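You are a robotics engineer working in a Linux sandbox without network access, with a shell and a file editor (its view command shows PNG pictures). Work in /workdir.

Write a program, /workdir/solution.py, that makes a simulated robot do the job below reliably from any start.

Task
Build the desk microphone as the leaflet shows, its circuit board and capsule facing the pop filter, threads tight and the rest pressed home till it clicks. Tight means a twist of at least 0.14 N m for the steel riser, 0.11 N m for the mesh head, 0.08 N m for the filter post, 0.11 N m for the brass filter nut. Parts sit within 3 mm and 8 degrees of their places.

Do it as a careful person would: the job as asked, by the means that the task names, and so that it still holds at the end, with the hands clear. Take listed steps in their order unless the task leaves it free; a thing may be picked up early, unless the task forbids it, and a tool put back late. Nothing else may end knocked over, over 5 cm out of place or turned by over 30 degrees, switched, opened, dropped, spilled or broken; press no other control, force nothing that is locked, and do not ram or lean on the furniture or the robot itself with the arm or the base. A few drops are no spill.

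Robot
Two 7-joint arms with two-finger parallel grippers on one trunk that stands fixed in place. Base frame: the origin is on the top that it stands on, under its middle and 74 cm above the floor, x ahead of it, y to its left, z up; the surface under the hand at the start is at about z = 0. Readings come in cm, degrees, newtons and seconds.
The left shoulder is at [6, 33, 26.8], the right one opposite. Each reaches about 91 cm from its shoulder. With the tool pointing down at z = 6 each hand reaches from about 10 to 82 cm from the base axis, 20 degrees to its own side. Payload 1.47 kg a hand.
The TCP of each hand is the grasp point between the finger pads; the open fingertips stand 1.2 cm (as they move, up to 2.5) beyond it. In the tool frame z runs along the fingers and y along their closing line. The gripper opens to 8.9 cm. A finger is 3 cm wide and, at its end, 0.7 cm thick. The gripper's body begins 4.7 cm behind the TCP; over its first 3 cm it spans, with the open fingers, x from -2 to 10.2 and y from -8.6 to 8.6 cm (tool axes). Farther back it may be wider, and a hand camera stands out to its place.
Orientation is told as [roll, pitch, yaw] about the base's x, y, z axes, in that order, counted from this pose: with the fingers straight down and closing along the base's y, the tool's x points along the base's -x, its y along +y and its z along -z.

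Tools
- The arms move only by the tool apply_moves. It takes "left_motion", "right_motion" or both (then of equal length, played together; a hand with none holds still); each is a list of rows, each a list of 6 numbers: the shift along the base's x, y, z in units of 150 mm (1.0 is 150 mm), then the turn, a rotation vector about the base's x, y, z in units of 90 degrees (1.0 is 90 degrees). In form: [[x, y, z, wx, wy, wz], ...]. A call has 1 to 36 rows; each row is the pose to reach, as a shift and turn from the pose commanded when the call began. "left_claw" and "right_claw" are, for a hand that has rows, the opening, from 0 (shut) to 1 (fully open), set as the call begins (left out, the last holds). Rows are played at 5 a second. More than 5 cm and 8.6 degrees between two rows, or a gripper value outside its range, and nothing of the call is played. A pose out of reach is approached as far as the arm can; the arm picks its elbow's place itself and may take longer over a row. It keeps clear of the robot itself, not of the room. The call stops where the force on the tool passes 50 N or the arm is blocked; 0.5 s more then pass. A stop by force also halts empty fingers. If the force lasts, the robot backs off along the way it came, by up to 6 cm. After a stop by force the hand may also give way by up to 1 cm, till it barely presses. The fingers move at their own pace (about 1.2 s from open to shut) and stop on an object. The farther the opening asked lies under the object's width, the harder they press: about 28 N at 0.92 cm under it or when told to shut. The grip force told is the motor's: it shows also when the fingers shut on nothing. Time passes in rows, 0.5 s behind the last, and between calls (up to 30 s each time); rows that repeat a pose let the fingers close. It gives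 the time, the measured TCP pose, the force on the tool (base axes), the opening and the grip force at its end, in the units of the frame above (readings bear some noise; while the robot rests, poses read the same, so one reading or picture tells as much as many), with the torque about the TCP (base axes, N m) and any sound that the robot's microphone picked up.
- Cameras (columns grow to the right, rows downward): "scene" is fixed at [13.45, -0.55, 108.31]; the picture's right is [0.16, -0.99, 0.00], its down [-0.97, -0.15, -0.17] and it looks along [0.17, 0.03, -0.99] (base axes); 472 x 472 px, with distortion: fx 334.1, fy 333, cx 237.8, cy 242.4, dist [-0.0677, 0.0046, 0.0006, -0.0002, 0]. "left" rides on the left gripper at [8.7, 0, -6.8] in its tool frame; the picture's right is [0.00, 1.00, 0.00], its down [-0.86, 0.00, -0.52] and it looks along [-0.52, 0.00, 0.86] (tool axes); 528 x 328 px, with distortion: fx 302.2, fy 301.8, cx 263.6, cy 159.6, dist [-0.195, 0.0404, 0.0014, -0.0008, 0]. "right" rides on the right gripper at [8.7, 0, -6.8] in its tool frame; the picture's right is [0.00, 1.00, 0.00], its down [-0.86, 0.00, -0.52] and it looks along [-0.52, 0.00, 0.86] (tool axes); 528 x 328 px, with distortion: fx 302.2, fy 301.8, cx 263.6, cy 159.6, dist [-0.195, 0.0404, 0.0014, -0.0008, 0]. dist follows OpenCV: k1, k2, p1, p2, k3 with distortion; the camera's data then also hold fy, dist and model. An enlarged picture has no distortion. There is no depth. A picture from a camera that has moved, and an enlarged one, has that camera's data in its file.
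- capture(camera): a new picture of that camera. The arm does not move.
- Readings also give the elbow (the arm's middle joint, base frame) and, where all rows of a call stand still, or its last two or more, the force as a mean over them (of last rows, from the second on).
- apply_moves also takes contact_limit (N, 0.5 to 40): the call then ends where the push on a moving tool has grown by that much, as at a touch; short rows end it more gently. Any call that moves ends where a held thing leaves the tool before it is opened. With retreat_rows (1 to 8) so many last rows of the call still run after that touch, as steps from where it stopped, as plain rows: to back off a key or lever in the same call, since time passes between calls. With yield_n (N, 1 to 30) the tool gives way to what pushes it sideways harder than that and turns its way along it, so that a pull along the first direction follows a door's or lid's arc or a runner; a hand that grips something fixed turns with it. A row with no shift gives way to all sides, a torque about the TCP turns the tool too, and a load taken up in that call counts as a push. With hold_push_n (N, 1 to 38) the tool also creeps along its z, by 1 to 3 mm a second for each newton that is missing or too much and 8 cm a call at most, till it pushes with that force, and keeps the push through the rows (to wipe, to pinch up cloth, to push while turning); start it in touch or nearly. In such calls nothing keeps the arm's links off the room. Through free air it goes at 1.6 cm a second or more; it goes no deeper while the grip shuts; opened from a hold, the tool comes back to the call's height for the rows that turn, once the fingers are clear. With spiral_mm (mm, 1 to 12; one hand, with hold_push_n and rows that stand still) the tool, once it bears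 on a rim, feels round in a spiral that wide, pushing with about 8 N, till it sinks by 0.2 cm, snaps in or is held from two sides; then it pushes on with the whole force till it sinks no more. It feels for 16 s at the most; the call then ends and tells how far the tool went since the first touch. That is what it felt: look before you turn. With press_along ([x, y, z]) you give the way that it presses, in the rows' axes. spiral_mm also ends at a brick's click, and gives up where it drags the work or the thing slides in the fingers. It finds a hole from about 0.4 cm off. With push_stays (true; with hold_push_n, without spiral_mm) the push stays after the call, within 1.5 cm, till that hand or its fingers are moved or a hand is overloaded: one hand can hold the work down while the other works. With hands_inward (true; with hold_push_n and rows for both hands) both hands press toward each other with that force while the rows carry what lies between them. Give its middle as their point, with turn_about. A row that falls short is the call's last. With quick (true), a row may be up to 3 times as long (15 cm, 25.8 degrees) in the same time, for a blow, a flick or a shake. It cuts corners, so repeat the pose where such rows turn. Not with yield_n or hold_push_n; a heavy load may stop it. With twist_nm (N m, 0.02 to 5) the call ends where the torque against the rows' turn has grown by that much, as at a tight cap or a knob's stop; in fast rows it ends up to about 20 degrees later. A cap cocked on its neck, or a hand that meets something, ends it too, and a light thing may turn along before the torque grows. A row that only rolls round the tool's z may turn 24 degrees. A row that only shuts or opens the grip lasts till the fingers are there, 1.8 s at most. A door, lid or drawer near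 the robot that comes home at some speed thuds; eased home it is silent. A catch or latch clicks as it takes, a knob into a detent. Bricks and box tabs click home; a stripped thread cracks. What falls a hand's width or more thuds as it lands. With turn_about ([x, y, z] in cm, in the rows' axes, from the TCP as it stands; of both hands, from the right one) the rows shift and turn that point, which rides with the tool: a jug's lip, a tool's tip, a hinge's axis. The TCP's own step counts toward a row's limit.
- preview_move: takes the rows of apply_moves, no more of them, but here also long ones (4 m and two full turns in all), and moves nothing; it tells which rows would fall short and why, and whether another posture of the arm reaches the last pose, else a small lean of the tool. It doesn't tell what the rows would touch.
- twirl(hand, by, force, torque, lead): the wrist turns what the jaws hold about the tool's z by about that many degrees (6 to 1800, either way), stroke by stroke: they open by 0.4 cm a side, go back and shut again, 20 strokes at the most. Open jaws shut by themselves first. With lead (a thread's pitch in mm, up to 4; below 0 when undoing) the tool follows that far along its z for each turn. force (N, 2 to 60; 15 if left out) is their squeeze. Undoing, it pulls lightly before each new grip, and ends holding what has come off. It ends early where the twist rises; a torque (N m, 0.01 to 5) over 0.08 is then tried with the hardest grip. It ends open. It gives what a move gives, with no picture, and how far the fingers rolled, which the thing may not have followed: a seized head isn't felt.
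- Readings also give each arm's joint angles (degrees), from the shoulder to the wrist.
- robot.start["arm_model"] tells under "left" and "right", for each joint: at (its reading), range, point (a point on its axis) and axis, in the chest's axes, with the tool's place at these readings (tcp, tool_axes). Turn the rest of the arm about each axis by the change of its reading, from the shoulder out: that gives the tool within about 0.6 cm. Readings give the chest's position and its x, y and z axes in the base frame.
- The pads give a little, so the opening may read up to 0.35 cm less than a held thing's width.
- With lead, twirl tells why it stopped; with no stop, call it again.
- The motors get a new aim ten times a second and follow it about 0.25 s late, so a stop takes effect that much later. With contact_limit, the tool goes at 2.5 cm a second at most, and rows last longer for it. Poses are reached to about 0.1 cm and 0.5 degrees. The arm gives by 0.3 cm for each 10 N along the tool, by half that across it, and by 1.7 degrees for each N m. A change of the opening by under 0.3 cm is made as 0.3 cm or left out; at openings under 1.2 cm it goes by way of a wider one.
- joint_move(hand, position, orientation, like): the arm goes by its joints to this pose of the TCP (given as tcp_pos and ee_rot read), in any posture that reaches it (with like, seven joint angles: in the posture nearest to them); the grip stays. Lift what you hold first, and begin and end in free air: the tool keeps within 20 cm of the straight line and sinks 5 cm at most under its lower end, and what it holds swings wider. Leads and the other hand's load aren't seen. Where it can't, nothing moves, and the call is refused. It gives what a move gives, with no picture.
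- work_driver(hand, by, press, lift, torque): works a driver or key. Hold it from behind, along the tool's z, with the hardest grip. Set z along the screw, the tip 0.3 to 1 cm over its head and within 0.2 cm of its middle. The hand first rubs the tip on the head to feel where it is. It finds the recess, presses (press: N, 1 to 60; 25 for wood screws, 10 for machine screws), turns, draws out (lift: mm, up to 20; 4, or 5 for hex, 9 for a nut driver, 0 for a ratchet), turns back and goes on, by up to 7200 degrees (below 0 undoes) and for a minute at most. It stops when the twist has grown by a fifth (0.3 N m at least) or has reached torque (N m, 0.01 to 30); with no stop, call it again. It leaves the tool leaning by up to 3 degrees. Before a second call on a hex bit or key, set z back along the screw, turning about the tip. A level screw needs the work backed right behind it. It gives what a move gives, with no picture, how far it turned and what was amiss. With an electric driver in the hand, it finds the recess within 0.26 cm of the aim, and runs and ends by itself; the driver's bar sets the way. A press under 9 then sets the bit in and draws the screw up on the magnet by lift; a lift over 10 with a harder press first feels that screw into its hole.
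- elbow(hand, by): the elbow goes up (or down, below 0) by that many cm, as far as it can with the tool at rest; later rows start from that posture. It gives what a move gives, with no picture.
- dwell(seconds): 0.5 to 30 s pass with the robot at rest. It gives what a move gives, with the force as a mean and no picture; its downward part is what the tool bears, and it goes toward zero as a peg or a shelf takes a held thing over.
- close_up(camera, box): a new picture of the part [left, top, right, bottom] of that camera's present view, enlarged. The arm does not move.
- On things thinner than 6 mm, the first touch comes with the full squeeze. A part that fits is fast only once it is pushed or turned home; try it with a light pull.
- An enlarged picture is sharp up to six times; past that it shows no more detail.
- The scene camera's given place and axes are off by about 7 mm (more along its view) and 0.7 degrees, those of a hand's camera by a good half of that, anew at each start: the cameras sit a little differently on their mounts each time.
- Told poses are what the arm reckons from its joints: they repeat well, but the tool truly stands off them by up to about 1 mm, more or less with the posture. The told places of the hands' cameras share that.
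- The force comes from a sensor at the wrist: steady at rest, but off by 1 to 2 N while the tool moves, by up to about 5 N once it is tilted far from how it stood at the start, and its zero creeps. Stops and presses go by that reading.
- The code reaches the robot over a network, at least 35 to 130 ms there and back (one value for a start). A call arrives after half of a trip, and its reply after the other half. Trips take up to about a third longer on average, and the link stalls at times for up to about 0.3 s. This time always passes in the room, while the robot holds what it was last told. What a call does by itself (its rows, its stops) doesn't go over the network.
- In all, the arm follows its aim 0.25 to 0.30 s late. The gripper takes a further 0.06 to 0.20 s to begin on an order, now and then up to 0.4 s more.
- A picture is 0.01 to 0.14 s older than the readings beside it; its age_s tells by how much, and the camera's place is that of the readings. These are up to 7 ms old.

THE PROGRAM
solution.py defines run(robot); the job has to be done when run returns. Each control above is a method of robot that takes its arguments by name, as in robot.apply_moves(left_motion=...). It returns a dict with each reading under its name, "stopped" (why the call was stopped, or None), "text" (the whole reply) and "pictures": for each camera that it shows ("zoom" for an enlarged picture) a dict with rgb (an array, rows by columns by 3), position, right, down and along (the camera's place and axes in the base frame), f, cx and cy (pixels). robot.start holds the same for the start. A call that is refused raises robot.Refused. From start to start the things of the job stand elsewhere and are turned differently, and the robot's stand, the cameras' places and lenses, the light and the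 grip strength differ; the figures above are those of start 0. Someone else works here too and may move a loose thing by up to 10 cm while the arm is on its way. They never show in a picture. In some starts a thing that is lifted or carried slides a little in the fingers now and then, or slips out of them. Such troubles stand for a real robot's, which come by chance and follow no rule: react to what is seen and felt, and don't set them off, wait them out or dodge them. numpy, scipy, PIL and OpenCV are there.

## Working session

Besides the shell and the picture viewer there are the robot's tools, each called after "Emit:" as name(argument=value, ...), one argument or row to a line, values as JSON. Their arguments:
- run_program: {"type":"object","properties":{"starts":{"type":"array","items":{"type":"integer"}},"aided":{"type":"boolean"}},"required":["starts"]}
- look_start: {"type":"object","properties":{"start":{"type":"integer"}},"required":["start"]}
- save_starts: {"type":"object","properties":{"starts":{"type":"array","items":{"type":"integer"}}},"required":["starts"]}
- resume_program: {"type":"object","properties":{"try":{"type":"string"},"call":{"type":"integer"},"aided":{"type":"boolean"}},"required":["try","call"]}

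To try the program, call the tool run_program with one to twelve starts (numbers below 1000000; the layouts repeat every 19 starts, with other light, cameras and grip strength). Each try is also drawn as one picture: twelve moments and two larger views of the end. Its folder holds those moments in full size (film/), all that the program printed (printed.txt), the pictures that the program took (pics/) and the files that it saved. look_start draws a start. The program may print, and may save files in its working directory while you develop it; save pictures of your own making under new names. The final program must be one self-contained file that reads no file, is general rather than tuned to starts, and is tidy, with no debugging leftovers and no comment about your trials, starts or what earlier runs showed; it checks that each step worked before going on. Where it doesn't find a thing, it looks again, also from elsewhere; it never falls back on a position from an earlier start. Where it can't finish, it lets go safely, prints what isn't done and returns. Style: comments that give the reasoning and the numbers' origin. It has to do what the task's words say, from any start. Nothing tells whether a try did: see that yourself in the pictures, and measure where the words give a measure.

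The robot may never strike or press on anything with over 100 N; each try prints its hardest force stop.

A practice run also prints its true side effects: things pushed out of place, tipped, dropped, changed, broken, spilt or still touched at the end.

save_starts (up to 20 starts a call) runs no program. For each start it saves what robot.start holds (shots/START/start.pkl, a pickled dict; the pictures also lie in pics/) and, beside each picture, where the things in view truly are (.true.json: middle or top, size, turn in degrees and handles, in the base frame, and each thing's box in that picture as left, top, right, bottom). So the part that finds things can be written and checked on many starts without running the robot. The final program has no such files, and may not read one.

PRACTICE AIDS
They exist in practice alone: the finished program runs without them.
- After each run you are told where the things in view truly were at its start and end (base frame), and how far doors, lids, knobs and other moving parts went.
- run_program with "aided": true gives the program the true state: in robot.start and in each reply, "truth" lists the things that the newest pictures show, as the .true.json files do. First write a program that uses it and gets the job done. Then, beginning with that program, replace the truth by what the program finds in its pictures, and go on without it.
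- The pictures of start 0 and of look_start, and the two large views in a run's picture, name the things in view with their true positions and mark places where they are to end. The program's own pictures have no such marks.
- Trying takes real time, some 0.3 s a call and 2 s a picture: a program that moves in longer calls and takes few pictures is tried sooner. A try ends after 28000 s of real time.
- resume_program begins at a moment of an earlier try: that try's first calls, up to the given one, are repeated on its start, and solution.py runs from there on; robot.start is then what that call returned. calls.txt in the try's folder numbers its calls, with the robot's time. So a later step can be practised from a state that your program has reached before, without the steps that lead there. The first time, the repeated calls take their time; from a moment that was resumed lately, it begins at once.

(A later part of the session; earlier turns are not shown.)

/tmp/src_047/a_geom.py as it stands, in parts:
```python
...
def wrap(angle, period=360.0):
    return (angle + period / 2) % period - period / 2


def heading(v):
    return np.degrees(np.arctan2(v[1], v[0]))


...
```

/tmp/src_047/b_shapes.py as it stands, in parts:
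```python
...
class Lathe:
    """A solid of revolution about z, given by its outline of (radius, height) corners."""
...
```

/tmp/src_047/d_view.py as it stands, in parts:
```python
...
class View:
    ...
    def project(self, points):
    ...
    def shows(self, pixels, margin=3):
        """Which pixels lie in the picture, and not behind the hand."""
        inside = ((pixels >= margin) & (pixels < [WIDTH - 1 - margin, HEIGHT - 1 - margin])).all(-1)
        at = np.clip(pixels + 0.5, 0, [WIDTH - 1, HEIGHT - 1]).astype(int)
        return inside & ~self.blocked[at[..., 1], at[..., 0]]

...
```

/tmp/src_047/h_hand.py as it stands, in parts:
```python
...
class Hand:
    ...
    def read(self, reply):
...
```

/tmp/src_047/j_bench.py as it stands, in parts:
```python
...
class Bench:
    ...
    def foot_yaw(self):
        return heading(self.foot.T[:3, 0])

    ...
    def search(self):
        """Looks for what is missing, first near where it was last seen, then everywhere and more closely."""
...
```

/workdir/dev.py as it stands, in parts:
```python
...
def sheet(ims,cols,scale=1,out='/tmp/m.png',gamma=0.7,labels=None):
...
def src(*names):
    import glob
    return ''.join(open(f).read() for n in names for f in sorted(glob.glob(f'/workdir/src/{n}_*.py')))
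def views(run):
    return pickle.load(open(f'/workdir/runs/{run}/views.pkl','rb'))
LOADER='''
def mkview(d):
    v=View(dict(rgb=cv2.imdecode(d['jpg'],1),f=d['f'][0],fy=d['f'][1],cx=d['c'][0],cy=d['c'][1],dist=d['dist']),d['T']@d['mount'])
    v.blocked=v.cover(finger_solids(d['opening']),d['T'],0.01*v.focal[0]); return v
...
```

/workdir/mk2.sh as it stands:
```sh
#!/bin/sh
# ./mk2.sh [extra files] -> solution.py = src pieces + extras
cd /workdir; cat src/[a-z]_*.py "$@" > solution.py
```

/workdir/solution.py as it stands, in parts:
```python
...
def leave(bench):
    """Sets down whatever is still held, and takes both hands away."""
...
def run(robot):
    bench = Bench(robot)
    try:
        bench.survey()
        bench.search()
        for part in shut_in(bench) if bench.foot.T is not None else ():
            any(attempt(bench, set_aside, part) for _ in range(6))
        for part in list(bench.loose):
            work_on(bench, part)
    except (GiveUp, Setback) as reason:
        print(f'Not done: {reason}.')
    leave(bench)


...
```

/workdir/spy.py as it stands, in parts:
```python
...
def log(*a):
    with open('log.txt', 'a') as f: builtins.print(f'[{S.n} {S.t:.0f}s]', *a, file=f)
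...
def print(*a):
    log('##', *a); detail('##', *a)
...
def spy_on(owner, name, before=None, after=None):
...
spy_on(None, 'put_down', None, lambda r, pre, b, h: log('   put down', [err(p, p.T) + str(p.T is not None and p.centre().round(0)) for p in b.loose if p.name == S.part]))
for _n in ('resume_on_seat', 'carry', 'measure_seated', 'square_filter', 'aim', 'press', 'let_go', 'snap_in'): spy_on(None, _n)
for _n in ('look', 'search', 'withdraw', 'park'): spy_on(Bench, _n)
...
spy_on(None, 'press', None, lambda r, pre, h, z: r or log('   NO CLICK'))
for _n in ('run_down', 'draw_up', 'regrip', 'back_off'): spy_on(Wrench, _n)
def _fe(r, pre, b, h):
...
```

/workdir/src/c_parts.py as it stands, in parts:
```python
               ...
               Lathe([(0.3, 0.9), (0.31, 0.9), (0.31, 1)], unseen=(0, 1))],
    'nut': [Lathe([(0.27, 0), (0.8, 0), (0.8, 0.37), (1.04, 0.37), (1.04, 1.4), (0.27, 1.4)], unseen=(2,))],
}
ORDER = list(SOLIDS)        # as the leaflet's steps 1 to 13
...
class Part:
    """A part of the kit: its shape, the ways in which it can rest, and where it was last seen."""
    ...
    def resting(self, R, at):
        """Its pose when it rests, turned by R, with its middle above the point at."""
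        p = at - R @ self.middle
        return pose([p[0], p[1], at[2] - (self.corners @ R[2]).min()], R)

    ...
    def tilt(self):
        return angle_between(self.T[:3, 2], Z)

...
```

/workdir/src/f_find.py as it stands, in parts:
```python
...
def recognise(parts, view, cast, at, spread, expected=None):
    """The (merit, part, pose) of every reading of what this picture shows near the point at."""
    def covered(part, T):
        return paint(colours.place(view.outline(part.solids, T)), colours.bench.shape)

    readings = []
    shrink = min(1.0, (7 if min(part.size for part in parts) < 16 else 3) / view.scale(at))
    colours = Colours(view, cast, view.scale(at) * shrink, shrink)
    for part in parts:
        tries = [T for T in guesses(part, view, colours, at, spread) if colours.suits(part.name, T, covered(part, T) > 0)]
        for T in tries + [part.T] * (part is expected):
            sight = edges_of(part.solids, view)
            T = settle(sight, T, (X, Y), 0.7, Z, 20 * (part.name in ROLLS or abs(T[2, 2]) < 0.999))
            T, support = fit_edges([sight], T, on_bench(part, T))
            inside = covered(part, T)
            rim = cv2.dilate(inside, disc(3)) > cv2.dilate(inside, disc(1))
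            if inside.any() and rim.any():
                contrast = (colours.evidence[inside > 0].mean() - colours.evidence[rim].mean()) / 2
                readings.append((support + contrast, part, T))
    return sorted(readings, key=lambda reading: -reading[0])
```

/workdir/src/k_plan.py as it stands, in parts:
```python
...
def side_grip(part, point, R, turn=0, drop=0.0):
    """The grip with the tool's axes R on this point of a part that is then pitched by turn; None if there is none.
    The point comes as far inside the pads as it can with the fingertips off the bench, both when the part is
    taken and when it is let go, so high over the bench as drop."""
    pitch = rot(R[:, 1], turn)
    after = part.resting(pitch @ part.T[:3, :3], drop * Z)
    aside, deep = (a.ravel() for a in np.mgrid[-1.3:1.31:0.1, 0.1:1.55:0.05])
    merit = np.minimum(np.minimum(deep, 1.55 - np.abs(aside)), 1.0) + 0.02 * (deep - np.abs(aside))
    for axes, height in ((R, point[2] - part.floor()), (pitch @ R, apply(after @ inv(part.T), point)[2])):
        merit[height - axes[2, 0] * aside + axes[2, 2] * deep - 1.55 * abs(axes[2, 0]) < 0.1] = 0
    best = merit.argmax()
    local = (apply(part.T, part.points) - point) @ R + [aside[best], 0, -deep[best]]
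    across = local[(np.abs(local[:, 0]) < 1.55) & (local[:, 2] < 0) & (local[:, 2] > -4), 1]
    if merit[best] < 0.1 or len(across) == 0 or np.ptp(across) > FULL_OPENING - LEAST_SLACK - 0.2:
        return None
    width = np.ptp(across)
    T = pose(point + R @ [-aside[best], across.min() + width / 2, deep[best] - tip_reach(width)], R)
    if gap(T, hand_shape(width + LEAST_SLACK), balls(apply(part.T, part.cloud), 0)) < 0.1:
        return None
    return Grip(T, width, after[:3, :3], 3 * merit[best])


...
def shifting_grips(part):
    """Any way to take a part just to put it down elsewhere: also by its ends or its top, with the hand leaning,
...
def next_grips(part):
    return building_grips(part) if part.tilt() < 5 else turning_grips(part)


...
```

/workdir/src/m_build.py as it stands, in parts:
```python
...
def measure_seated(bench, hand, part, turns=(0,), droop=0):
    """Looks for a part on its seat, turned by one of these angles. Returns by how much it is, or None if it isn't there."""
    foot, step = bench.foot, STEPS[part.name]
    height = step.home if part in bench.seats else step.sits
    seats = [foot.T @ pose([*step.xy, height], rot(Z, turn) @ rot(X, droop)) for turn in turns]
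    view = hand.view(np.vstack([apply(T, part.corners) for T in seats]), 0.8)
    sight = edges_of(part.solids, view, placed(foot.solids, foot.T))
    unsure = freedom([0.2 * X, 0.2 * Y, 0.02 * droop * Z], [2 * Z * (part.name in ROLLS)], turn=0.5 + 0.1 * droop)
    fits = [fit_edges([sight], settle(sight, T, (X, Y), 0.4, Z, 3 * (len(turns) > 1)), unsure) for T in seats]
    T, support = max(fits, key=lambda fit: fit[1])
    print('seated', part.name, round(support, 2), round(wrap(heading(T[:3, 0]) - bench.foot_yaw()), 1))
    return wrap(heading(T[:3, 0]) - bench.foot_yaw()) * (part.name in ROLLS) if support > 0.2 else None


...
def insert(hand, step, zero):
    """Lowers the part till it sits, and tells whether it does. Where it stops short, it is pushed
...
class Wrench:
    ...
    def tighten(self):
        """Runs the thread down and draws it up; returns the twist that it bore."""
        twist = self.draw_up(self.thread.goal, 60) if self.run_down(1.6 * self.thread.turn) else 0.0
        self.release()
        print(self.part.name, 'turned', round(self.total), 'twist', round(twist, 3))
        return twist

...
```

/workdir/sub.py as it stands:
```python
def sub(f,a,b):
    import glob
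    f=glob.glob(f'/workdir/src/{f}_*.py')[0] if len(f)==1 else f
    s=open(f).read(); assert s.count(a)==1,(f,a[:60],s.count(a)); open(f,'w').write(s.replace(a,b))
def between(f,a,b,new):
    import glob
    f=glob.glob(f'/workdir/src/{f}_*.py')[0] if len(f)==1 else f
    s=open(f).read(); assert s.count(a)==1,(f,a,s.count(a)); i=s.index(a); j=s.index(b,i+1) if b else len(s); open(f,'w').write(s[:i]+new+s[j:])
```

```bash
cd /workdir && cat > /tmp/e.py <<'E'
from sub import *
sub('c',"""    'nut': [Lathe([(0.27, 0), (0.8, 0), (0.8, 0.37), (1.04, 0.37), (1.04, 1.4), (0.27, 1.4)], unseen=(2,))],""",
"""    'nut': [Lathe([(0.365, 0), (0.76, 0), (0.76, 0.37), (1.04, 0.37), (1.04, 1.4), (0.27, 1.4), (0.27, 0.1)],
                  unseen=(2,))],""")
sub('f',"""                readings.append((support + contrast, part, T))""",
"""                # Upside down, the nut still shows every edge of an upright one; a truly upright one leads by 0.3.
                readings.append((support + contrast - 0.08 * T[2, 2] * (part.name == 'nut'), part, T))""")
E
python3 -c "import sys; sys.path.insert(0,'.'); exec(open('/tmp/e.py').read())"
grep -hE "(confirm|identify)" runs/04[5-9]_*/log.txt | python3 -c "
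import sys,re,collections
C=collections.Counter()
for l in sys.stdin:
    m=re.search(r'(riser|mount|frame|board|sleeve|deck|capsule|ring|head|post|filter|nut).*tilt ([\d.]+)/([\d.]+)',l)
    if m and 'False' not in l:
        a,b=float(m[2]),float(m[3])
        C[(m[1],round(a/10)*10,round(b/10)*10)]+=1
for k,v in sorted(C.items()):
    if abs(k[1]-k[2])>15 or k[2]>150: print(k,v)
"
```

```text
('board', 0, 20) 5
('board', 90, 20) 2
('board', 100, 20) 7
('capsule', 0, 80) 6
('capsule', 0, 100) 9
('capsule', 100, 80) 19
('capsule', 180, 80) 11
('deck', 110, 0) 1
('filter', 0, 20) 1
('frame', 90, 0) 1
('frame', 90, 30) 1
('head', 180, 20) 1
('mount', 120, 0) 3
('mount', 180, 0) 5
('mount', 180, 180) 8
('nut', 0, 90) 1
('nut', 0, 180) 5
('nut', 60, 0) 1
('nut', 60, 90) 1
('nut', 60, 170) 3
('nut', 90, 0) 1
('nut', 90, 170) 2
('nut', 180, 0) 1
('post', 90, 0) 11
('ring', 0, 180) 3
('ring', 90, 20) 3
('riser', 90, 0) 1
('sleeve', 0, 180) 10
```

```bash
cd /workdir && grep -nE "##|TAKE|LANDED|confirm|identify|put down" runs/049_start52/log.txt | tail -42 | cut -c1-190; echo; grep -nE "##|TAKE|LANDED|confirm|identify|put down" runs/049_start56/log.txt | tail -22 | cut -c1-190
```

```text
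256:[1043 1590s]    identify [55. 32.] None
257:[1044 1590s]    identify [42. -0.] None
258:[1047 1597s]    identify [ 70. -42.] None
259:[1048 1597s]    identify [ 44. -65.] None
260:[1049 1597s]    identify [56.  4.] None
261:[1050 1597s]    identify [42. -0.] None
262:[1054 1607s]    identify [55. 16.] None
263:[1055 1607s]    identify [42. -0.] None
264:[1058 1613s]    identify [ 40. -16.] None
265:[1059 1613s]    identify [ 67. -14.] post 0.68 [17.98 -7.59 -7.83] tilt 93.8/0
266:[1060 1613s]    identify [49. 71.] None
267:[1061 1613s]    identify [ 67. -10.] None
268:[1061 1613s] TAKE post right next_grips at [ 66.  -12.8   3. ] yaw -57 lean 28 w 1.30/3.10
269:[1073 1632s]    confirm post False 3 0.68 [-16.28  10.79   7.81] tilt 93.8/0
270:[1073 1632s] ## Setback: the post isn't where it was.
271:[1082 1641s]    identify [42. -0.] None
272:[1086 1652s]    identify [48. -7.] None
273:[1087 1652s]    identify [42. -0.] None
274:[1091 1661s]    identify [42. -0.] None
275:[1094 1664s]    identify [42. -0.] None
276:[1098 1671s]    identify [42. -0.] None
277:[1101 1674s]    identify [42. -0.] None
278:[1108 1689s]    identify [ 4. 19.] None
279:[1112 1698s]    identify [ 50. -64.] None
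280:[1113 1698s]    identify [ 63. -45.] None
281:[1114 1698s]    identify [57.  4.] None
282:[1115 1698s]    identify [73.  6.] None
283:[1116 1698s]    identify [42. -0.] post 1.06 [ 0.13 -0.05  0.  ] tilt 0.0/0
284:[1116 1698s] TAKE post right shifting_grips at [47.  -3.6 16.2] yaw -240 lean 0 w 1.30/3.10
285:[1123 1709s]    confirm post True 3 0.78 [ 0.09 -0.04 -0.  ] tilt 0.1/0
288:[1128 1718s] ## Setback: the jaws missed the post.
289:[1134 1723s]    identify [42. -0.] None
290:[1138 1732s]    identify [48. -7.] None
291:[1139 1732s]    identify [42. -0.] None
292:[1143 1741s]    identify [42. -0.] None
293:[1147 1749s]    identify [42. -0.] None
294:[1151 1756s]    identify [42. -0.] post 0.77 [ 0.79  5.74 -6.23] tilt 93.8/0
295:[1151 1756s] TAKE filter right next_grips at [ 38.4 -19.2   6.3] yaw -255 lean 0 w 0.56/2.36
296:[1156 1760s]    identify [50.  9.] None
297:[1159 1763s]    confirm filter True 3 1.39 [-0.04  0.01  0.06] tilt 0.1/0 yaw -0.3
299:[1170 1785s]    put down ['[ 0.1  -0.   -0.04] tilt 0.1/0 yaw -0.3[ 32. -21.   4.]']
300:[1170 1785s] ## Not done: there is no way to take the post.

290:[1087 1961s]    identify [50. -5.] None
291:[1088 1961s]    identify [20. -1.] None
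292:[1092 1971s]    identify [39. 59.] None
293:[1093 1971s]    identify [ 63. -22.] None
294:[1096 1974s]    identify [ 53. -20.] None
295:[1097 1974s]    identify [36. 57.] None
296:[1098 1974s]    identify [53. 42.] None
297:[1099 1974s]    identify [25. 68.] None
298:[1100 1974s]    identify [20. -1.] None
299:[1103 1980s]    identify [27. 67.] None
300:[1104 1980s]    identify [50. 14.] None
301:[1105 1980s]    identify [50. 28.] None
302:[1106 1980s]    identify [20. -1.] None
303:[1109 1987s]    identify [28. 67.] None
304:[1110 1987s]    identify [20. -1.] None
305:[1113 1989s]    identify [41. 51.] None
306:[1114 1989s]    identify [44. 70.] None
307:[1117 1994s]    identify [45. 52.] None
308:[1118 1994s]    identify [17. 71.] None
309:[1119 1994s]    identify [ 7. 24.] None
310:[1119 1994s] LANDED filter [4.6, -40.9, 3.9] tilt 0 foot frame [-10.5 -39.9   3.9] belief False
311:[1119 1994s] ## Not done: the filter can't be found.
```

```bash
cd /workdir && grep -nE "filter|##" runs/049_start56/log.txt | head -30 | cut -c1-170; cat > /tmp/t.py <<'E'
from dev import *
exec(src(*'abcdefgh')); exec(LOADER)
V=views('049_start56'); ims=[];lab=[]
for d in V:
    if d['n']>940 and d['f'][0]<320:
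        v=mkview(d); u=v.project(np.array([4.6,-40.9,3.9]))
        if v.shows(u[None],-10)[0] and (np.array([4.6,-40.9,3.9])-v.eye)@v.camera[:3,2]>0:
            ims.append(cv2.circle(v.rgb.copy(),tuple(u.round().astype(int).tolist()),35,(255,0,0),1)); lab.append(f"{d['n']} {d['side']}")
print(lab); sheet(ims[:6],2,1,labels=lab)
E
OMP_NUM_THREADS=1 timeout 500 python3 -c "import sys; sys.path.insert(0,'.'); exec(open('/tmp/t.py').read())"
```

```text
23:[77 130s]    identify [  4. -44.] filter 1.31 [-0.03  0.1  -0.05] tilt 0.1/0 yaw 0.2
26:[80 152s] ## Setback: the left arm can't take the head that way.
28:[82 157s] ## Setback: the left arm can't take the head that way.
37:[118 231s] ## Setback: the riser slipped out of the fingers.
45:[140 266s] ## Setback: the riser slipped out of the fingers.
50:[160 305s] ## Setback: the jaws missed the riser.
57:[182 347s] ## Setback: the riser slipped out of the fingers.
73:[276 529s] ## riser turned 1072 twist 0.25
79:[297 565s] ## Setback: the mount slipped out of the fingers.
87:[322 610s] ## Setback: the mount slipped out of the fingers.
103:[382 721s] ## Setback: the frame slipped out of the fingers.
122:[451 842s] ## Setback: the frame slipped out of the fingers.
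149:[555 1032s] ## Setback: the board slipped out of the fingers.
159:[588 1088s] ## seated board 0.52 -0.0
168:[616 1137s] ## seated sleeve 0.74 -0.0
197:[733 1328s] ## Setback: the ring slipped out of the fingers.
211:[786 1423s] ## seated ring 0.65 0.0
218:[807 1458s] ## Setback: the head slipped out of the fingers.
232:[895 1649s] ## head turned 1081 twist 0.19
241:[972 1791s] ## post turned 1114 twist 0.18
243:[973 1792s] TAKE filter right shifting_grips at [  3.4 -45.4   5.6] yaw 34 lean 35 w 0.60/2.40
245:[985 1809s]    confirm filter True 2 1.11 [0.   0.1  0.06] tilt 0.0/0 yaw -0.0
247:[990 1820s] DROP filter row 13 of 40 foot frame [-10.5 -44.6  22.3]
249:[994 1826s] ## Setback: the filter slipped out of the fingers.
310:[1119 1994s] LANDED filter [4.6, -40.9, 3.9] tilt 0 foot frame [-10.5 -39.9   3.9] belief False
311:[1119 1994s] ## Not done: the filter can't be found.
312:[1120 1998s] FINAL riser [-0.  0. -0.] t0; mount [-0.  0.  0.] t0; frame [-0.  0.  0.] t0 y0; board [-0.  0.  0.] t0 y0; sleeve [-0.  0.  0.] t0; deck [-0.  0.  0.] t
['984 right', '999 right', '1001 right', '1026 right', '1029 right', '1033 right', '1044 right', '1051 left']
```

View /tmp/m.png

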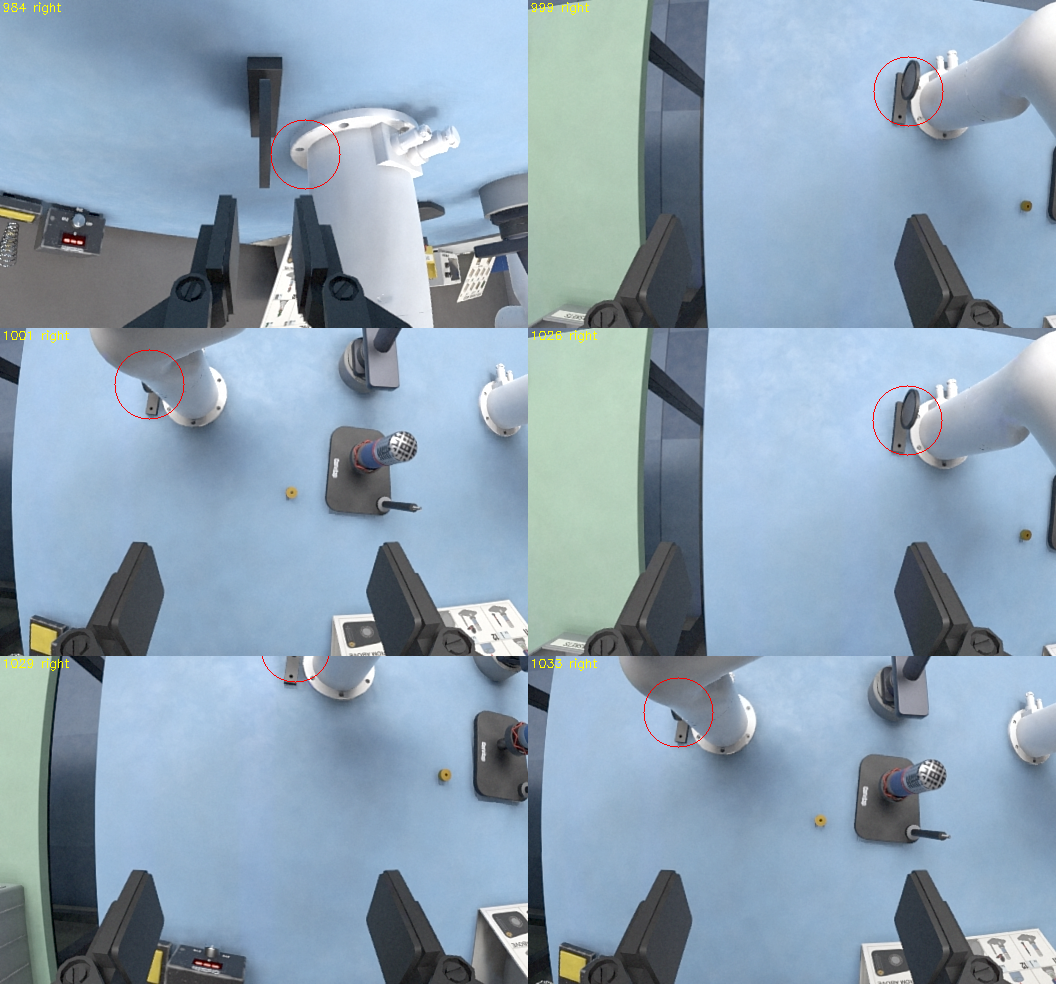

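```bash
cd /workdir && cp -r src /tmp/src_049b && cat > /tmp/t.py <<'E'
from dev import *
exec(src(*'abcdefghik'))
for name in ORDER[1:]:
    p=Part(name); out=[]
    for R in p.rests:
        p.T=p.resting(R,np.array([40.,0,0]))
        out.append(f"{p.tilt():.0f}:{len(next_grips(p))}/{len(shifting_grips(p))}")
    print(name,*out)
E
run() { OMP_NUM_THREADS=1 timeout 500 python3 -c "import sys; sys.path.insert(0,'.'); exec(open('$1').read())"; }
run /tmp/t.py > /tmp/before.txt
cat > /tmp/e.py <<'E'
from sub import *
sub('k',"""    across = local[(np.abs(local[:, 0]) < 1.55) & (local[:, 2] < 0) & (local[:, 2] > -4), 1]""",
"""    across = local[(np.abs(local[:, 0]) < 1.4) & (local[:, 2] < -0.15) & (local[:, 2] > -4), 1]     # surely between the pads""")
sub('m',"""    print('seated', part.name, round(support, 2), round(wrap(heading(T[:3, 0]) - bench.foot_yaw()), 1))
""","")
sub('m',"""        print(self.part.name, 'turned', round(self.total), 'twist', round(twist, 3))
""","")
E
run /tmp/e.py; run /tmp/t.py > /tmp/after.txt; cat /tmp/before.txt; echo; diff /tmp/before.txt /tmp/after.txt | grep '^>'
```

```text
riser 0:36/360 90:3/60
mount 0:36/360 120:1/60 180:36/360 90:3/60
frame 0:2/120 109:1/60 90:3/60 90:3/60 90:3/60 90:3/60 90:3/60 90:3/60
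board 0:2/120 99:2/60 90:3/60
sleeve 0:36/360 90:6/60
deck 0:36/360 107:1/60 148:1/60
capsule 0:2/120 99:2/60 180:28/120 79:3/60
ring 0:36/180 90:4/60
head 0:36/360 180:36/360 90:3/60
post 0:36/360 94:3/30
filter 0:1/120 97:2/56 97:2/56
nut 0:36/180 180:24/180 53:2/60 90:2/60

> frame 0:2/120 109:1/59 90:3/60 90:3/60 90:3/60 90:3/60 90:3/60 90:3/60
> board 0:2/120 99:2/58 90:3/59
> deck 0:36/360 107:1/58 148:1/60
> post 0:36/306 94:3/30
```

```bash
cd /workdir && run() { OMP_NUM_THREADS=1 timeout 500 python3 -c "import sys; sys.path.insert(0,'.'); exec(open('$1').read())"; }
cat > /tmp/e.py <<'E'
from sub import *
sub('k',"(np.abs(local[:, 0]) < 1.4) & (local[:, 2] < -0.15)","(np.abs(local[:, 0]) < 1.55) & (local[:, 2] < -0.15)")
sub('n',"""    except (GiveUp, Setback) as reason:
        print(f'Not done: {reason}.')
    leave(bench)""","""    except (GiveUp, Setback) as reason:
        print(f'Not done: {reason}. Not built in: {", ".join(part.name for part in bench.loose)}.')
    finally:
        leave(bench)""")
s=open('spy.py').read()
s=s.replace("for _n in ('run_down',","""spy_on(Wrench, 'tighten', None, lambda r, pre, w: log('   turned', w.part.name, round(w.total), 'twist %.3f' % r))
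spy_on(None, 'measure_seated', None, lambda r, pre, b, h, p, *a: log('   seated', p.name, r and round(r, 1)))
for _n in ('run_down',""").replace("'carry', 'measure_seated', ","'carry', ")
open('spy.py','w').write(s)
E
run /tmp/e.py; ./mk2.sh spy.py; python3 -m py_compile solution.py && echo ok
```

```text
ok
```

Emit:
run_program(
  starts=[76,77,78,79,80,81,82,83,84,85,86,87],
  aided=true,
)

```text
start 76: the program ran to its end; ended at 1433 s after 874 calls; force stops 0; side effects: none; picture: runs/050_start76/film.png
truly, at the start (base frame, cm): cast microphone foot middle [40.1, 6.7, 1.4], turned 8.0 degrees; circuit board middle [22.9, 11.4, 2.0], turned -117.0 degrees; blue body sleeve middle [34.0, 32.1, 2.5], turned -63.0 degrees; red trim ring middle [11.5, -12.9, 0.3], turned 95.0 degrees; pop filter middle [39.6, -26.0, 3.9], turned 148.0 degrees; steel riser middle [20.9, 6.2, 1.1], turned 6.0 degrees; shock mount middle [35.5, 41.6, 1.3], turned 99.0 degrees; microphone frame middle [18.6, -2.4, 2.0], turned 58.0 degrees; copper capsule deck middle [27.2, -18.5, 1.4], turned -92.0 degrees; gold capsule middle [52.7, -20.6, 0.7], turned -24.0 degrees; mesh head middle [49.5, -9.1, 2.1], turned 176.0 degrees; filter post middle [57.5, -6.2, 7.2], turned -81.0 degrees; brass filter nut middle [35.0, -5.5, 0.7], turned -67.0 degrees; leaflet middle [65.6, 23.6, 13.3], turned -84.0 degrees
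truly, at the end (base frame, cm): cast microphone foot middle [40.1, 6.7, 1.4], turned 8.0 degrees; blue body sleeve middle [38.3, 5.4, 11.8], turned -55.0 degrees; red trim ring middle [38.3, 5.5, 14.9], turned -177.0 degrees; pop filter middle [45.9, 8.2, 17.7], turned 8.0 degrees; steel riser middle [38.3, 5.5, 4.1], turned -145.0 degrees; shock mount middle [38.3, 5.5, 6.9], turned 107.0 degrees; microphone frame middle [38.3, 5.5, 10.6], turned -173.0 degrees; copper capsule deck middle [38.3, 5.5, 15.3], turned -84.0 degrees; mesh head middle [38.3, 5.5, 17.9], turned -64.0 degrees; filter post middle [45.3, 12.1, 8.8], turned -33.0 degrees; brass filter nut middle [45.3, 12.1, 15.6], turned -87.0 degrees
truly, parts that move: solder station heat knob turns from 0 (shut) to 270 (open) degrees: 0 at the start, 0 to 0 on the way, 0 at the end

start 77: the program ran to its end; ended at 1698 s after 976 calls; force stops 0; side effects: none; picture: runs/050_start77/film.png
truly, at the start (base frame, cm): cast microphone foot middle [42.6, 23.4, 1.4], turned 80.0 degrees; circuit board middle [40.4, 47.5, 2.0], turned 36.0 degrees; blue body sleeve middle [26.0, 57.3, 2.5], turned -3.0 degrees; red trim ring middle [53.2, 6.7, 0.3], turned -71.0 degrees; pop filter middle [43.4, 9.1, 3.9], turned 101.0 degrees; steel riser middle [48.3, 51.7, 1.1], turned 106.0 degrees; shock mount middle [30.0, 39.7, 1.3], turned -138.0 degrees; microphone frame middle [30.7, 4.3, 2.0], turned 83.0 degrees; copper capsule deck middle [27.4, 26.4, 1.4], turned 99.0 degrees; gold capsule middle [20.3, -5.8, 0.7], turned -163.0 degrees; mesh head middle [46.2, -14.7, 2.1], turned 142.0 degrees; filter post middle [36.9, -0.2, 7.2], turned -83.0 degrees; brass filter nut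 middle [23.2, -17.3, 0.7], turned 99.0 degrees; leaflet middle [67.8, 33.6, 13.3], turned -88.0 degrees
truly, at the end (base frame, cm): cast microphone foot middle [42.6, 23.3, 1.4], turned 80.0 degrees; blue body sleeve middle [43.2, 21.2, 11.8], turned 80.0 degrees; red trim ring middle [43.3, 21.2, 14.9], turned 8.0 degrees; pop filter middle [43.1, 29.3, 17.7], turned 80.0 degrees; steel riser middle [43.3, 21.2, 4.1], turned 152.0 degrees; shock mount middle [43.3, 21.2, 6.9], turned -58.0 degrees; microphone frame middle [43.3, 21.2, 10.6], turned -103.0 degrees; copper capsule deck middle [43.3, 21.2, 15.3], turned 179.0 degrees; mesh head middle [43.3, 21.2, 17.9], turned 6.0 degrees; filter post middle [39.2, 29.9, 8.8], turned 87.0 degrees; brass filter nut middle [39.2, 29.9, 15.6], turned 160.0 degrees
truly, parts that move: solder station heat knob turns from 0 (shut) to 270 (open) degrees: 0 at the start, 0 to 0 on the way, 0 at the end

start 78: the program ran to its end; ended at 1494 s after 872 calls; force stops 0; side effects: none; picture: runs/050_start78/film.png
truly, at the start (base frame, cm): cast microphone foot middle [19.1, -13.2, 1.4], turned 15.0 degrees; circuit board middle [28.6, 7.8, 2.0], turned -63.0 degrees; blue body sleeve middle [33.1, 20.6, 2.5], turned 120.0 degrees; red trim ring middle [38.9, -48.4, 0.3], turned -51.0 degrees; pop filter middle [39.3, -0.6, 3.9], turned -100.0 degrees; steel riser middle [20.8, 4.4, 1.1], turned -44.0 degrees; shock mount middle [31.4, 30.9, 1.3], turned 39.0 degrees; microphone frame middle [43.4, -11.9, 2.0], turned -126.0 degrees; copper capsule deck middle [52.6, -7.0, 1.4], turned -47.0 degrees; gold capsule middle [22.7, -31.8, 0.7], turned 10.0 degrees; mesh head middle [34.4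, -23.4, 2.1], turned -49.0 degrees; filter post middle [45.3, -20.3, 7.2], turned -53.0 degrees; solder station heat knob middle [58.0, -54.1, 2.8], turned to 0.0 degrees (shut 0.0, open 270.0); leaflet middle [60.5, 20.1, 13.3], turned -86.0 degrees; solder station middle [65.2, -60.2, 6.8], turned -100.0 degrees
truly, at the end (base frame, cm): cast microphone foot middle [19.2, -13.2, 1.4], turned 15.0 degrees; blue body sleeve middle [17.6, -14.6, 11.8], turned 135.0 degrees; red trim ring middle [17.5, -14.6, 14.9], turned -37.0 degrees; pop filter middle [24.8, -11.1, 17.7], turned 15.0 degrees; shock mount middle [17.6, -14.6, 6.9], turned 54.0 degrees; microphone frame middle [17.6, -14.6, 10.6], turned -166.0 degrees; copper capsule deck middle [17.6, -14.6, 15.3], turned -33.0 degrees; mesh head middle [17.6, -14.6, 17.9], turned 124.0 degrees; filter post middle [23.7, -7.3, 8.8], turned -18.0 degrees; brass filter nut middle [23.7, -7.3, 15.6], turned 117.0 degrees
truly, parts that move: solder station heat knob turns from 0 (shut) to 270 (open) degrees: 0 at the start, 0 to 0 on the way, 0 at the end

start 79: the program ran to its end; ended at 1482 s after 873 calls; force stops 0; side effects: none; picture: runs/050_start79/film.png
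truly, at the start (base frame, cm): cast microphone foot middle [36.4, 3.0, 1.4], turned 11.0 degrees; circuit board middle [46.6, 22.0, 2.0], turned 3.0 degrees; blue body sleeve middle [40.7, 40.5, 2.5], turned 154.0 degrees; red trim ring middle [8.7, -5.5, 0.3], turned 137.0 degrees; pop filter middle [38.7, -19.4, 3.9], turned 115.0 degrees; steel riser middle [18.8, 11.3, 1.1], turned 11.0 degrees; shock mount middle [34.9, 29.5, 1.3], turned -44.0 degrees; microphone frame middle [20.8, -2.8, 2.0], turned 64.0 degrees; copper capsule deck middle [53.5, -4.2, 1.4], turned 50.0 degrees; gold capsule middle [39.6, -27.6, 0.7], turned 169.0 degrees; mesh head middle [61.8, -4.2, 2.1], turned 28.0 degrees; filter post middle [45.3, -9.3, 7.2], turned -94.0 degrees; brass filter nut middle [29.3, -10.9, 0.7], turned -114.0 degrees; leaflet middle [63.3, 29.1, 13.3], turned -96.0 degrees; solder station heat knob middle [63.0, -44.1, 2.8], turned to 0.0 degrees (shut 0.0, open 270.0)
truly, at the end (base frame, cm): cast microphone foot middle [36.5, 2.9, 1.4], turned 10.0 degrees; blue body sleeve middle [34.8, 1.7, 11.8], turned 164.0 degrees; red trim ring middle [34.8, 1.7, 14.9], turned 148.0 degrees; pop filter middle [42.2, 4.6, 17.7], turned 11.0 degrees; steel riser middle [34.8, 1.6, 4.1], turned 11.0 degrees; shock mount middle [34.8, 1.6, 6.9], turned -35.0 degrees; microphone frame middle [34.8, 1.6, 10.6], turned 9.0 degrees; mesh head middle [34.8, 1.6, 17.9], turned -162.0 degrees; filter post middle [41.5, 8.5, 8.8], turned -74.0 degrees; brass filter nut middle [41.5, 8.5, 15.6], turned 50.0 degrees
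truly, parts that move: solder station heat knob turns from 0 (shut) to 270 (open) degrees: 0 at the start, 0 to 0 on the way, 0 at the end

start 80: the program ran to its end; ended at 1582 s after 933 calls; force stops 0; side effects: none; picture: runs/050_start80/film.png
truly, at the start (base frame, cm): cast microphone foot middle [20.1, -3.8, 1.4], turned 119.0 degrees; circuit board middle [33.1, 5.0, 2.0], turned 164.0 degrees; blue body sleeve middle [38.3, 27.9, 2.5], turned 168.0 degrees; red trim ring middle [46.6, -23.3, 0.3], turned 134.0 degrees; pop filter middle [25.1, -37.6, 3.9], turned 0.0 degrees; steel riser middle [31.8, -27.8, 1.1], turned -71.0 degrees; shock mount middle [16.8, 23.9, 1.3], turned 42.0 degrees; microphone frame middle [39.9, -12.8, 2.0], turned 166.0 degrees; copper capsule deck middle [42.7, 10.4, 1.4], turned -59.0 degrees; gold capsule middle [54.8, -13.5, 0.7], turned 15.0 degrees; mesh head middle [15.2, -25.4, 2.1], turned 127.0 degrees; filter post middle [38.6, -20.9, 7.2], turned -59.0 degrees; brass filter nut middle [33.5, -18.9, 0.7], turned 89.0 degrees; leaflet middle [64.5, 14.1, 13.3], turned -101.0 degrees; solder station heat knob middle [63.0, -54.1, 2.8], turned to 0.0 degrees (shut 0.0, open 270.0)
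truly, at the end (base frame, cm): cast microphone foot middle [20.1, -3.9, 1.4], turned 119.0 degrees; blue body sleeve middle [21.9, -5.0, 11.8], turned -73.0 degrees; red trim ring middle [21.9, -5.1, 14.9], turned -106.0 degrees; pop filter middle [16.5, 1.0, 17.7], turned 120.0 degrees; steel riser middle [21.9, -5.0, 4.1], turned -63.0 degrees; shock mount middle [21.9, -5.0, 6.9], turned 161.0 degrees; microphone frame middle [21.9, -5.0, 10.6], turned -61.0 degrees; mesh head middle [21.9, -5.0, 17.9], turned 8.0 degrees; filter post middle [13.2, -1.0, 8.8], turned 80.0 degrees; brass filter nut middle [13.2, -1.0, 15.6], turned 94.0 degrees
truly, parts that move: solder station heat knob turns from 0 (shut) to 270 (open) degrees: 0 at the start, 0 to 0 on the way, 0 at the end

start 81: the program ran to its end; ended at 1569 s after 959 calls; force stops 0; side effects: none; picture: runs/050_start81/film.png
truly, at the start (base frame, cm): cast microphone foot middle [34.8, -1.1, 1.4], turned -88.0 degrees; circuit board middle [34.1, 21.0, 2.0], turned -62.0 degrees; blue body sleeve middle [21.2, 2.8, 2.5], turned 126.0 degrees; red trim ring middle [47.8, -2.2, 0.3], turned 153.0 degrees; pop filter middle [55.9, -16.3, 3.9], turned 141.0 degrees; steel riser middle [28.8, -14.8, 1.1], turned 154.0 degrees; shock mount middle [33.8, 31.0, 1.3], turned 74.0 degrees; microphone frame middle [44.3, -14.8, 2.0], turned 107.0 degrees; copper capsule deck middle [29.1, -36.4, 1.4], turned 9.0 degrees; gold capsule middle [42.5, -28.5, 0.7], turned -38.0 degrees; mesh head middle [56.2, -28.3, 2.1], turned -153.0 degrees; filter post middle [47.9, -22.1, 7.2], turned -103.0 degrees; brass filter nut middle [30.2, -24.6, 0.7], turned 72.0 degrees; leaflet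 middle [65.2, 18.3, 13.3], turned -96.0 degrees
truly, at the end (base frame, cm): cast microphone foot middle [34.8, -1.1, 1.4], turned -88.0 degrees; blue body sleeve middle [33.8, 0.7, 11.8], turned 37.0 degrees; red trim ring middle [33.7, 0.7, 14.9], turned 75.0 degrees; pop filter middle [35.7, -7.1, 17.7], turned -87.0 degrees; steel riser middle [33.8, 0.8, 4.1], turned -129.0 degrees; shock mount middle [33.8, 0.8, 6.9], turned -14.0 degrees; microphone frame middle [33.8, 0.8, 10.6], turned 92.0 degrees; copper capsule deck middle [33.8, 0.8, 15.3], turned -80.0 degrees; gold capsule middle [33.8, 0.8, 17.8], turned -88.0 degrees; mesh head middle [33.8, 0.8, 17.9], turned 90.0 degrees; filter post middle [39.6, -6.9, 8.8], turned -92.0 degrees; brass filter nut middle [39.6, -6.9, 15.6], turned -122.0 degrees
truly, parts that move: solder station heat knob turns from 0 (shut) to 270 (open) degrees: 0 at the start, 0 to 0 on the way, 0 at the end

start 82: the program ran to its end; ended at 1558 s after 926 calls; force stops 0; side effects: none; picture: runs/050_start82/film.png
truly, at the start (base frame, cm): cast microphone foot middle [18.4, 7.6, 1.4], turned -161.0 degrees; circuit board middle [24.2, 21.8, 2.0], turned 67.0 degrees; blue body sleeve middle [28.7, 30.6, 2.5], turned 63.0 degrees; red trim ring middle [46.9, -9.2, 0.3], turned 116.0 degrees; pop filter middle [43.1, -39.6, 3.9], turned 118.0 degrees; steel riser middle [39.1, 9.4, 1.1], turned -175.0 degrees; shock mount middle [39.0, 22.3, 1.3], turned -25.0 degrees; microphone frame middle [9.8, -13.9, 2.0], turned -14.0 degrees; copper capsule deck middle [19.4, -8.5, 1.4], turned -56.0 degrees; gold capsule middle [37.4, -19.2, 0.7], turned -87.0 degrees; mesh head middle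 [35.9, -7.0, 2.1], turned 104.0 degrees; filter post middle [30.1, -14.9, 7.2], turned -100.0 degrees; brass filter nut middle [26.1, -40.5, 0.7], turned 115.0 degrees; leaflet middle [57.3, 23.0, 13.3], turned -88.0 degrees; solder station heat knob middle [53.0, -49.1, 2.8], turned to 0.0 degrees (shut 0.0, open 270.0)
truly, at the end (base frame, cm): cast microphone foot middle [18.4, 7.6, 1.4], turned -161.0 degrees; blue body sleeve middle [19.9, 9.1, 11.8], turned -98.0 degrees; red trim ring middle [19.9, 9.2, 14.9], turned -46.0 degrees; pop filter middle [13.0, 5.0, 17.7], turned -161.0 degrees; steel riser middle [19.9, 9.2, 4.1], turned 11.0 degrees; shock mount middle [19.9, 9.2, 6.9], turned 173.0 degrees; microphone frame middle [19.9, 9.2, 10.6], turned 19.0 degrees; copper capsule deck middle [19.9, 9.2, 15.3], turned 143.0 degrees; mesh head middle [19.9, 9.2, 17.9], turned 17.0 degrees; filter post middle [14.3, 1.3, 8.8], turned 99.0 degrees; brass filter nut middle [14.3, 1.3, 15.6], turned -11.0 degrees
truly, parts that move: solder station heat knob turns from 0 (shut) to 270 (open) degrees: 0 at the start, 0 to 0 on the way, 0 at the end

start 83: the program ran to its end; ended at 1447 s after 852 calls; force stops 0; side effects: none; picture: runs/050_start83/film.png
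truly, at the start (base frame, cm): cast microphone foot middle [29.0, 16.2, 1.4], turned -24.0 degrees; circuit board middle [44.8, 26.9, 2.0], turned 104.0 degrees; blue body sleeve middle [24.4, 30.3, 2.5], turned 93.0 degrees; red trim ring middle [30.5, -15.1, 0.3], turned -19.0 degrees; pop filter middle [28.9, -4.7, 3.9], turned 111.0 degrees; steel riser middle [26.0, 45.9, 1.1], turned -91.0 degrees; shock mount middle [46.4, 36.7, 1.3], turned -135.0 degrees; microphone frame middle [35.0, 32.7, 2.0], turned -127.0 degrees; copper capsule deck middle [49.7, 16.4, 1.4], turned 107.0 degrees; gold capsule middle [40.3, -19.2, 0.7], turned -40.0 degrees; mesh head middle [48.8, -7.1, 2.1], turned 121.0 degrees; filter post middle [56.3, -2.3, 7.2], turned -53.0 degrees; brass filter nut middle [30.2, -29.3, 0.7], turned -127.0 degrees; leaflet middle [66.1, 28.5, 13.3], turned -94.0 degrees
truly, at the end (base frame, cm): cast microphone foot middle [29.0, 16.2, 1.4], turned -23.0 degrees; blue body sleeve middle [26.9, 16.1, 11.8], turned 69.0 degrees; red trim ring middle [26.8, 16.1, 14.9], turned -42.0 degrees; pop filter middle [34.7, 14.5, 17.7], turned -22.0 degrees; steel riser middle [26.8, 16.1, 4.1], turned 90.0 degrees; shock mount middle [26.8, 16.1, 6.9], turned -158.0 degrees; microphone frame middle [26.8, 16.1, 10.6], turned 156.0 degrees; copper capsule deck middle [26.8, 16.1, 15.3], turned 83.0 degrees; mesh head middle [26.8, 16.1, 17.9], turned -31.0 degrees; filter post middle [36.2, 18.1, 8.8], turned 26.0 degrees; brass filter nut middle [36.2, 18.1, 15.6], turned -67.0 degrees
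truly, parts that move: solder station heat knob turns from 0 (shut) to 270 (open) degrees: 0 at the start, 0 to 0 on the way, 0 at the end

start 84: the program ran to its end; ended at 654 s after 347 calls; force stops 0; side effects: none; picture: runs/050_start84/film.png
truly, at the start (base frame, cm): cast microphone foot middle [36.5, 10.7, 1.4], turned -107.0 degrees; circuit board middle [50.3, 44.7, 2.0], turned 59.0 degrees; blue body sleeve middle [35.1, 25.7, 2.5], turned -94.0 degrees; red trim ring middle [25.1, 26.5, 0.3], turned 70.0 degrees; pop filter middle [61.4, -11.4, 3.9], turned -34.0 degrees; steel riser middle [45.1, 37.8, 1.1], turned 2.0 degrees; shock mount middle [49.3, 53.7, 1.3], turned 77.0 degrees; microphone frame middle [43.3, 29.1, 2.0], turned 177.0 degrees; copper capsule deck middle [49.8, 4.5, 1.4], turned -177.0 degrees; gold capsule middle [53.8, -19.7, 0.7], turned 62.0 degrees; mesh head middle [34.8, -2.7, 2.1], turned -2.0 degrees; filter post middle [51.2, -1.6, 7.2], turned -67.0 degrees; brass filter nut middle [24.3, 6.1, 0.7], turned 103.0 degrees; leaflet middle [67.3, 30.7, 13.3], turned -88.0 degrees
truly, at the end (base frame, cm): cast microphone foot middle [36.5, 10.7, 1.4], turned -107.0 degrees; circuit board middle [44.0, 41.9, 2.0], turned 179.0 degrees; blue body sleeve middle [32.1, 39.1, 2.5], turned 26.0 degrees; red trim ring middle [20.1, 14.9, 0.3], turned -31.0 degrees; pop filter middle [61.4, -11.4, 3.9], turned -34.0 degrees; steel riser middle [36.1, 12.8, 4.1], turned 95.0 degrees; shock mount middle [57.9, 57.7, 1.3], turned 77.0 degrees; microphone frame middle [47.0, -9.1, 3.3], turned -84.0 degrees; copper capsule deck middle [44.1, 30.0, 1.4], turned -57.0 degrees; gold capsule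 middle [53.8, -19.7, 0.7], turned 62.0 degrees; mesh head middle [32.2, -8.9, 2.8], turned 20.0 degrees; filter post middle [20.0, -15.1, 7.2], turned -8.0 degrees; brass filter nut middle [20.2, -3.1, 0.7], turned 144.0 degrees
truly, parts that move: solder station heat knob turns from 0 (shut) to 270 (open) degrees: 0 at the start, 0 to 0 on the way, 0 at the end

start 85: the program ran to its end; ended at 1762 s after 982 calls; force stops 0; side effects: none; picture: runs/050_start85/film.png
truly, at the start (base frame, cm): cast microphone foot middle [17.3, -13.1, 1.4], turned -12.0 degrees; circuit board middle [32.5, 8.3, 2.0], turned -14.0 degrees; blue body sleeve middle [44.7, 40.3, 2.5], turned 61.0 degrees; red trim ring middle [21.7, -26.6, 0.3], turned -137.0 degrees; pop filter middle [24.4, -34.9, 3.9], turned -74.0 degrees; steel riser middle [45.6, -14.3, 1.1], turned 86.0 degrees; shock mount middle [18.6, 14.7, 1.3], turned 78.0 degrees; microphone frame middle [11.5, 0.6, 2.0], turned -86.0 degrees; copper capsule deck middle [11.4, -25.3, 1.4], turned 85.0 degrees; gold capsule middle [44.5, -32.2, 0.7], turned -129.0 degrees; mesh head middle [27.5, -46.9, 2.1], turned -44.0 degrees; filter post middle [41.9, -24.8, 7.2], turned -74.0 degrees; brass filter nut middle [30.5, -18.2, 0.7], turned -62.0 degrees; leaflet middle [63.2, 10.6, 13.3], turned -90.0 degrees; solder station heat knob middle [58.0, -54.1, 2.8], turned to 0.0 degrees (shut 0.0, open 270.0)
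truly, at the end (base frame, cm): cast microphone foot middle [17.3, -13.1, 1.4], turned -12.0 degrees; blue body sleeve middle [15.2, -13.7, 11.8], turned 54.0 degrees; red trim ring middle [15.2, -13.7, 14.9], turned -109.0 degrees; pop filter middle [23.3, -13.7, 17.7], turned -11.0 degrees; steel riser middle [15.3, -13.7, 4.1], turned -60.0 degrees; shock mount middle [15.3, -13.7, 6.9], turned 61.0 degrees; microphone frame middle [15.3, -13.7, 10.6], turned -12.0 degrees; copper capsule deck middle [15.3, -13.7, 15.3], turned 78.0 degrees; mesh head middle [15.3, -13.7, 17.9], turned -43.0 degrees; filter post middle [24.0, -9.8, 8.8], turned 24.0 degrees; brass filter nut middle [24.0, -9.8, 15.6], turned -109.0 degrees
truly, parts that move: solder station heat knob turns from 0 (shut) to 270 (open) degrees: 0 at the start, 0 to 0 on the way, 0 at the end

start 86: the program ran to its end; ended at 1668 s after 986 calls; force stops 0; side effects: none; picture: runs/050_start86/film.png
truly, at the start (base frame, cm): cast microphone foot middle [28.2, 2.2, 1.4], turned -106.0 degrees; circuit board middle [33.9, 36.4, 2.0], turned -161.0 degrees; blue body sleeve middle [27.7, 43.7, 2.5], turned -161.0 degrees; pop filter middle [49.8, -2.5, 3.9], turned -164.0 degrees; steel riser middle [15.7, 25.8, 1.1], turned -159.0 degrees; shock mount middle [38.8, 20.3, 1.3], turned 71.0 degrees; microphone frame middle [24.0, 19.7, 2.0], turned -57.0 degrees; copper capsule deck middle [25.7, -32.0, 1.4], turned -88.0 degrees; gold capsule middle [43.0, -35.9, 0.7], turned -169.0 degrees; mesh head middle [14.5, -11.0, 2.1], turned 86.0 degrees; filter post middle [39.0, -14.7, 7.2], turned -80.0 degrees; brass filter nut middle [29.2, -25.1, 0.7], turned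 -172.0 degrees; solder station heat knob middle [58.0, -49.1, 2.8], turned to 0.0 degrees (shut 0.0, open 270.0); solder station middle [65.2, -55.2, 6.8], turned -100.0 degrees; leaflet middle [61.5, 28.3, 13.3], turned -91.0 degrees
truly, at the end (base frame, cm): cast microphone foot middle [28.3, 2.1, 1.4], turned -107.0 degrees; blue body sleeve middle [27.9, 4.2, 11.8], turned 92.0 degrees; red trim ring middle [27.9, 4.2, 14.9], turned -80.0 degrees; pop filter middle [27.2, -3.9, 17.7], turned -106.0 degrees; steel riser middle [27.9, 4.2, 4.1], turned 4.0 degrees; shock mount middle [27.9, 4.2, 6.9], turned -36.0 degrees; microphone frame middle [27.9, 4.2, 10.6], turned 72.0 degrees; copper capsule deck middle [27.9, 4.2, 15.3], turned 164.0 degrees; mesh head middle [27.9, 4.2, 17.9], turned 69.0 degrees; filter post middle [31.0, -4.9, 8.8], turned -84.0 degrees; brass filter nut middle [31.0, -4.9, 15.6], turned -26.0 degrees
truly, parts that move: solder station heat knob turns from 0 (shut) to 270 (open) degrees: 0 at the start, 0 to 0 on the way, 0 at the end

start 87: the program ran to its end; ended at 1665 s after 1040 calls; force stops 0; side effects: none; picture: runs/050_start87/film.png
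truly, at the start (base frame, cm): cast microphone foot middle [17.1, 9.2, 1.4], turned 160.0 degrees; circuit board middle [44.0, 16.5, 2.0], turned -58.0 degrees; blue body sleeve middle [39.5, 32.4, 2.5], turned -42.0 degrees; red trim ring middle [36.6, -8.8, 0.3], turned 144.0 degrees; pop filter middle [10.4, -20.5, 3.9], turned -160.0 degrees; steel riser middle [31.6, 26.8, 1.1], turned -151.0 degrees; shock mount middle [21.5, -9.5, 1.3], turned 135.0 degrees; microphone frame middle [47.3, 5.3, 2.0], turned 74.0 degrees; copper capsule deck middle [34.5, 0.6, 1.4], turned -24.0 degrees; gold capsule middle [36.4, -33.2, 0.7], turned 172.0 degrees; mesh head middle [55.9, -16.1, 2.1], turned -14.0 degrees; filter post middle [42.8, -16.6, 7.2], turned -124.0 degrees; brass filter nut middle [29.8, -20.0, 0.7], turned 11.0 degrees; solder station heat knob middle [63.0, -54.1, 2.8], turned to 0.0 degrees (shut 0.0, open 270.0); leaflet middle [67.2, 14.4, 13.3], turned -89.0 degrees; solder station middle [70.2, -60.2, 6.8], turned -100.0 degrees
truly, at the end (base frame, cm): cast microphone foot middle [17.0, 9.1, 1.4], turned 160.0 degrees; blue body sleeve middle [19.2, 9.4, 11.8], turned 92.0 degrees; red trim ring middle [19.2, 9.4, 14.9], turned -85.0 degrees; pop filter middle [11.2, 10.6, 17.7], turned 161.0 degrees; steel riser middle [19.2, 9.4, 4.1], turned 77.0 degrees; shock mount middle [19.2, 9.4, 6.9], turned -65.0 degrees; microphone frame middle [19.2, 9.4, 10.6], turned -20.0 degrees; copper capsule deck middle [19.2, 9.4, 15.3], turned 134.0 degrees; mesh head middle [19.2, 9.4, 17.9], turned -18.0 degrees; filter post middle [9.9, 6.9, 8.8], turned -94.0 degrees; brass filter nut middle [9.9, 6.9, 15.6], turned 143.0 degrees
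truly, parts that move: solder station heat knob turns from 0 (shut) to 270 (open) degrees: 0 at the start, 0 to 0 on the way, 0 at the end
```

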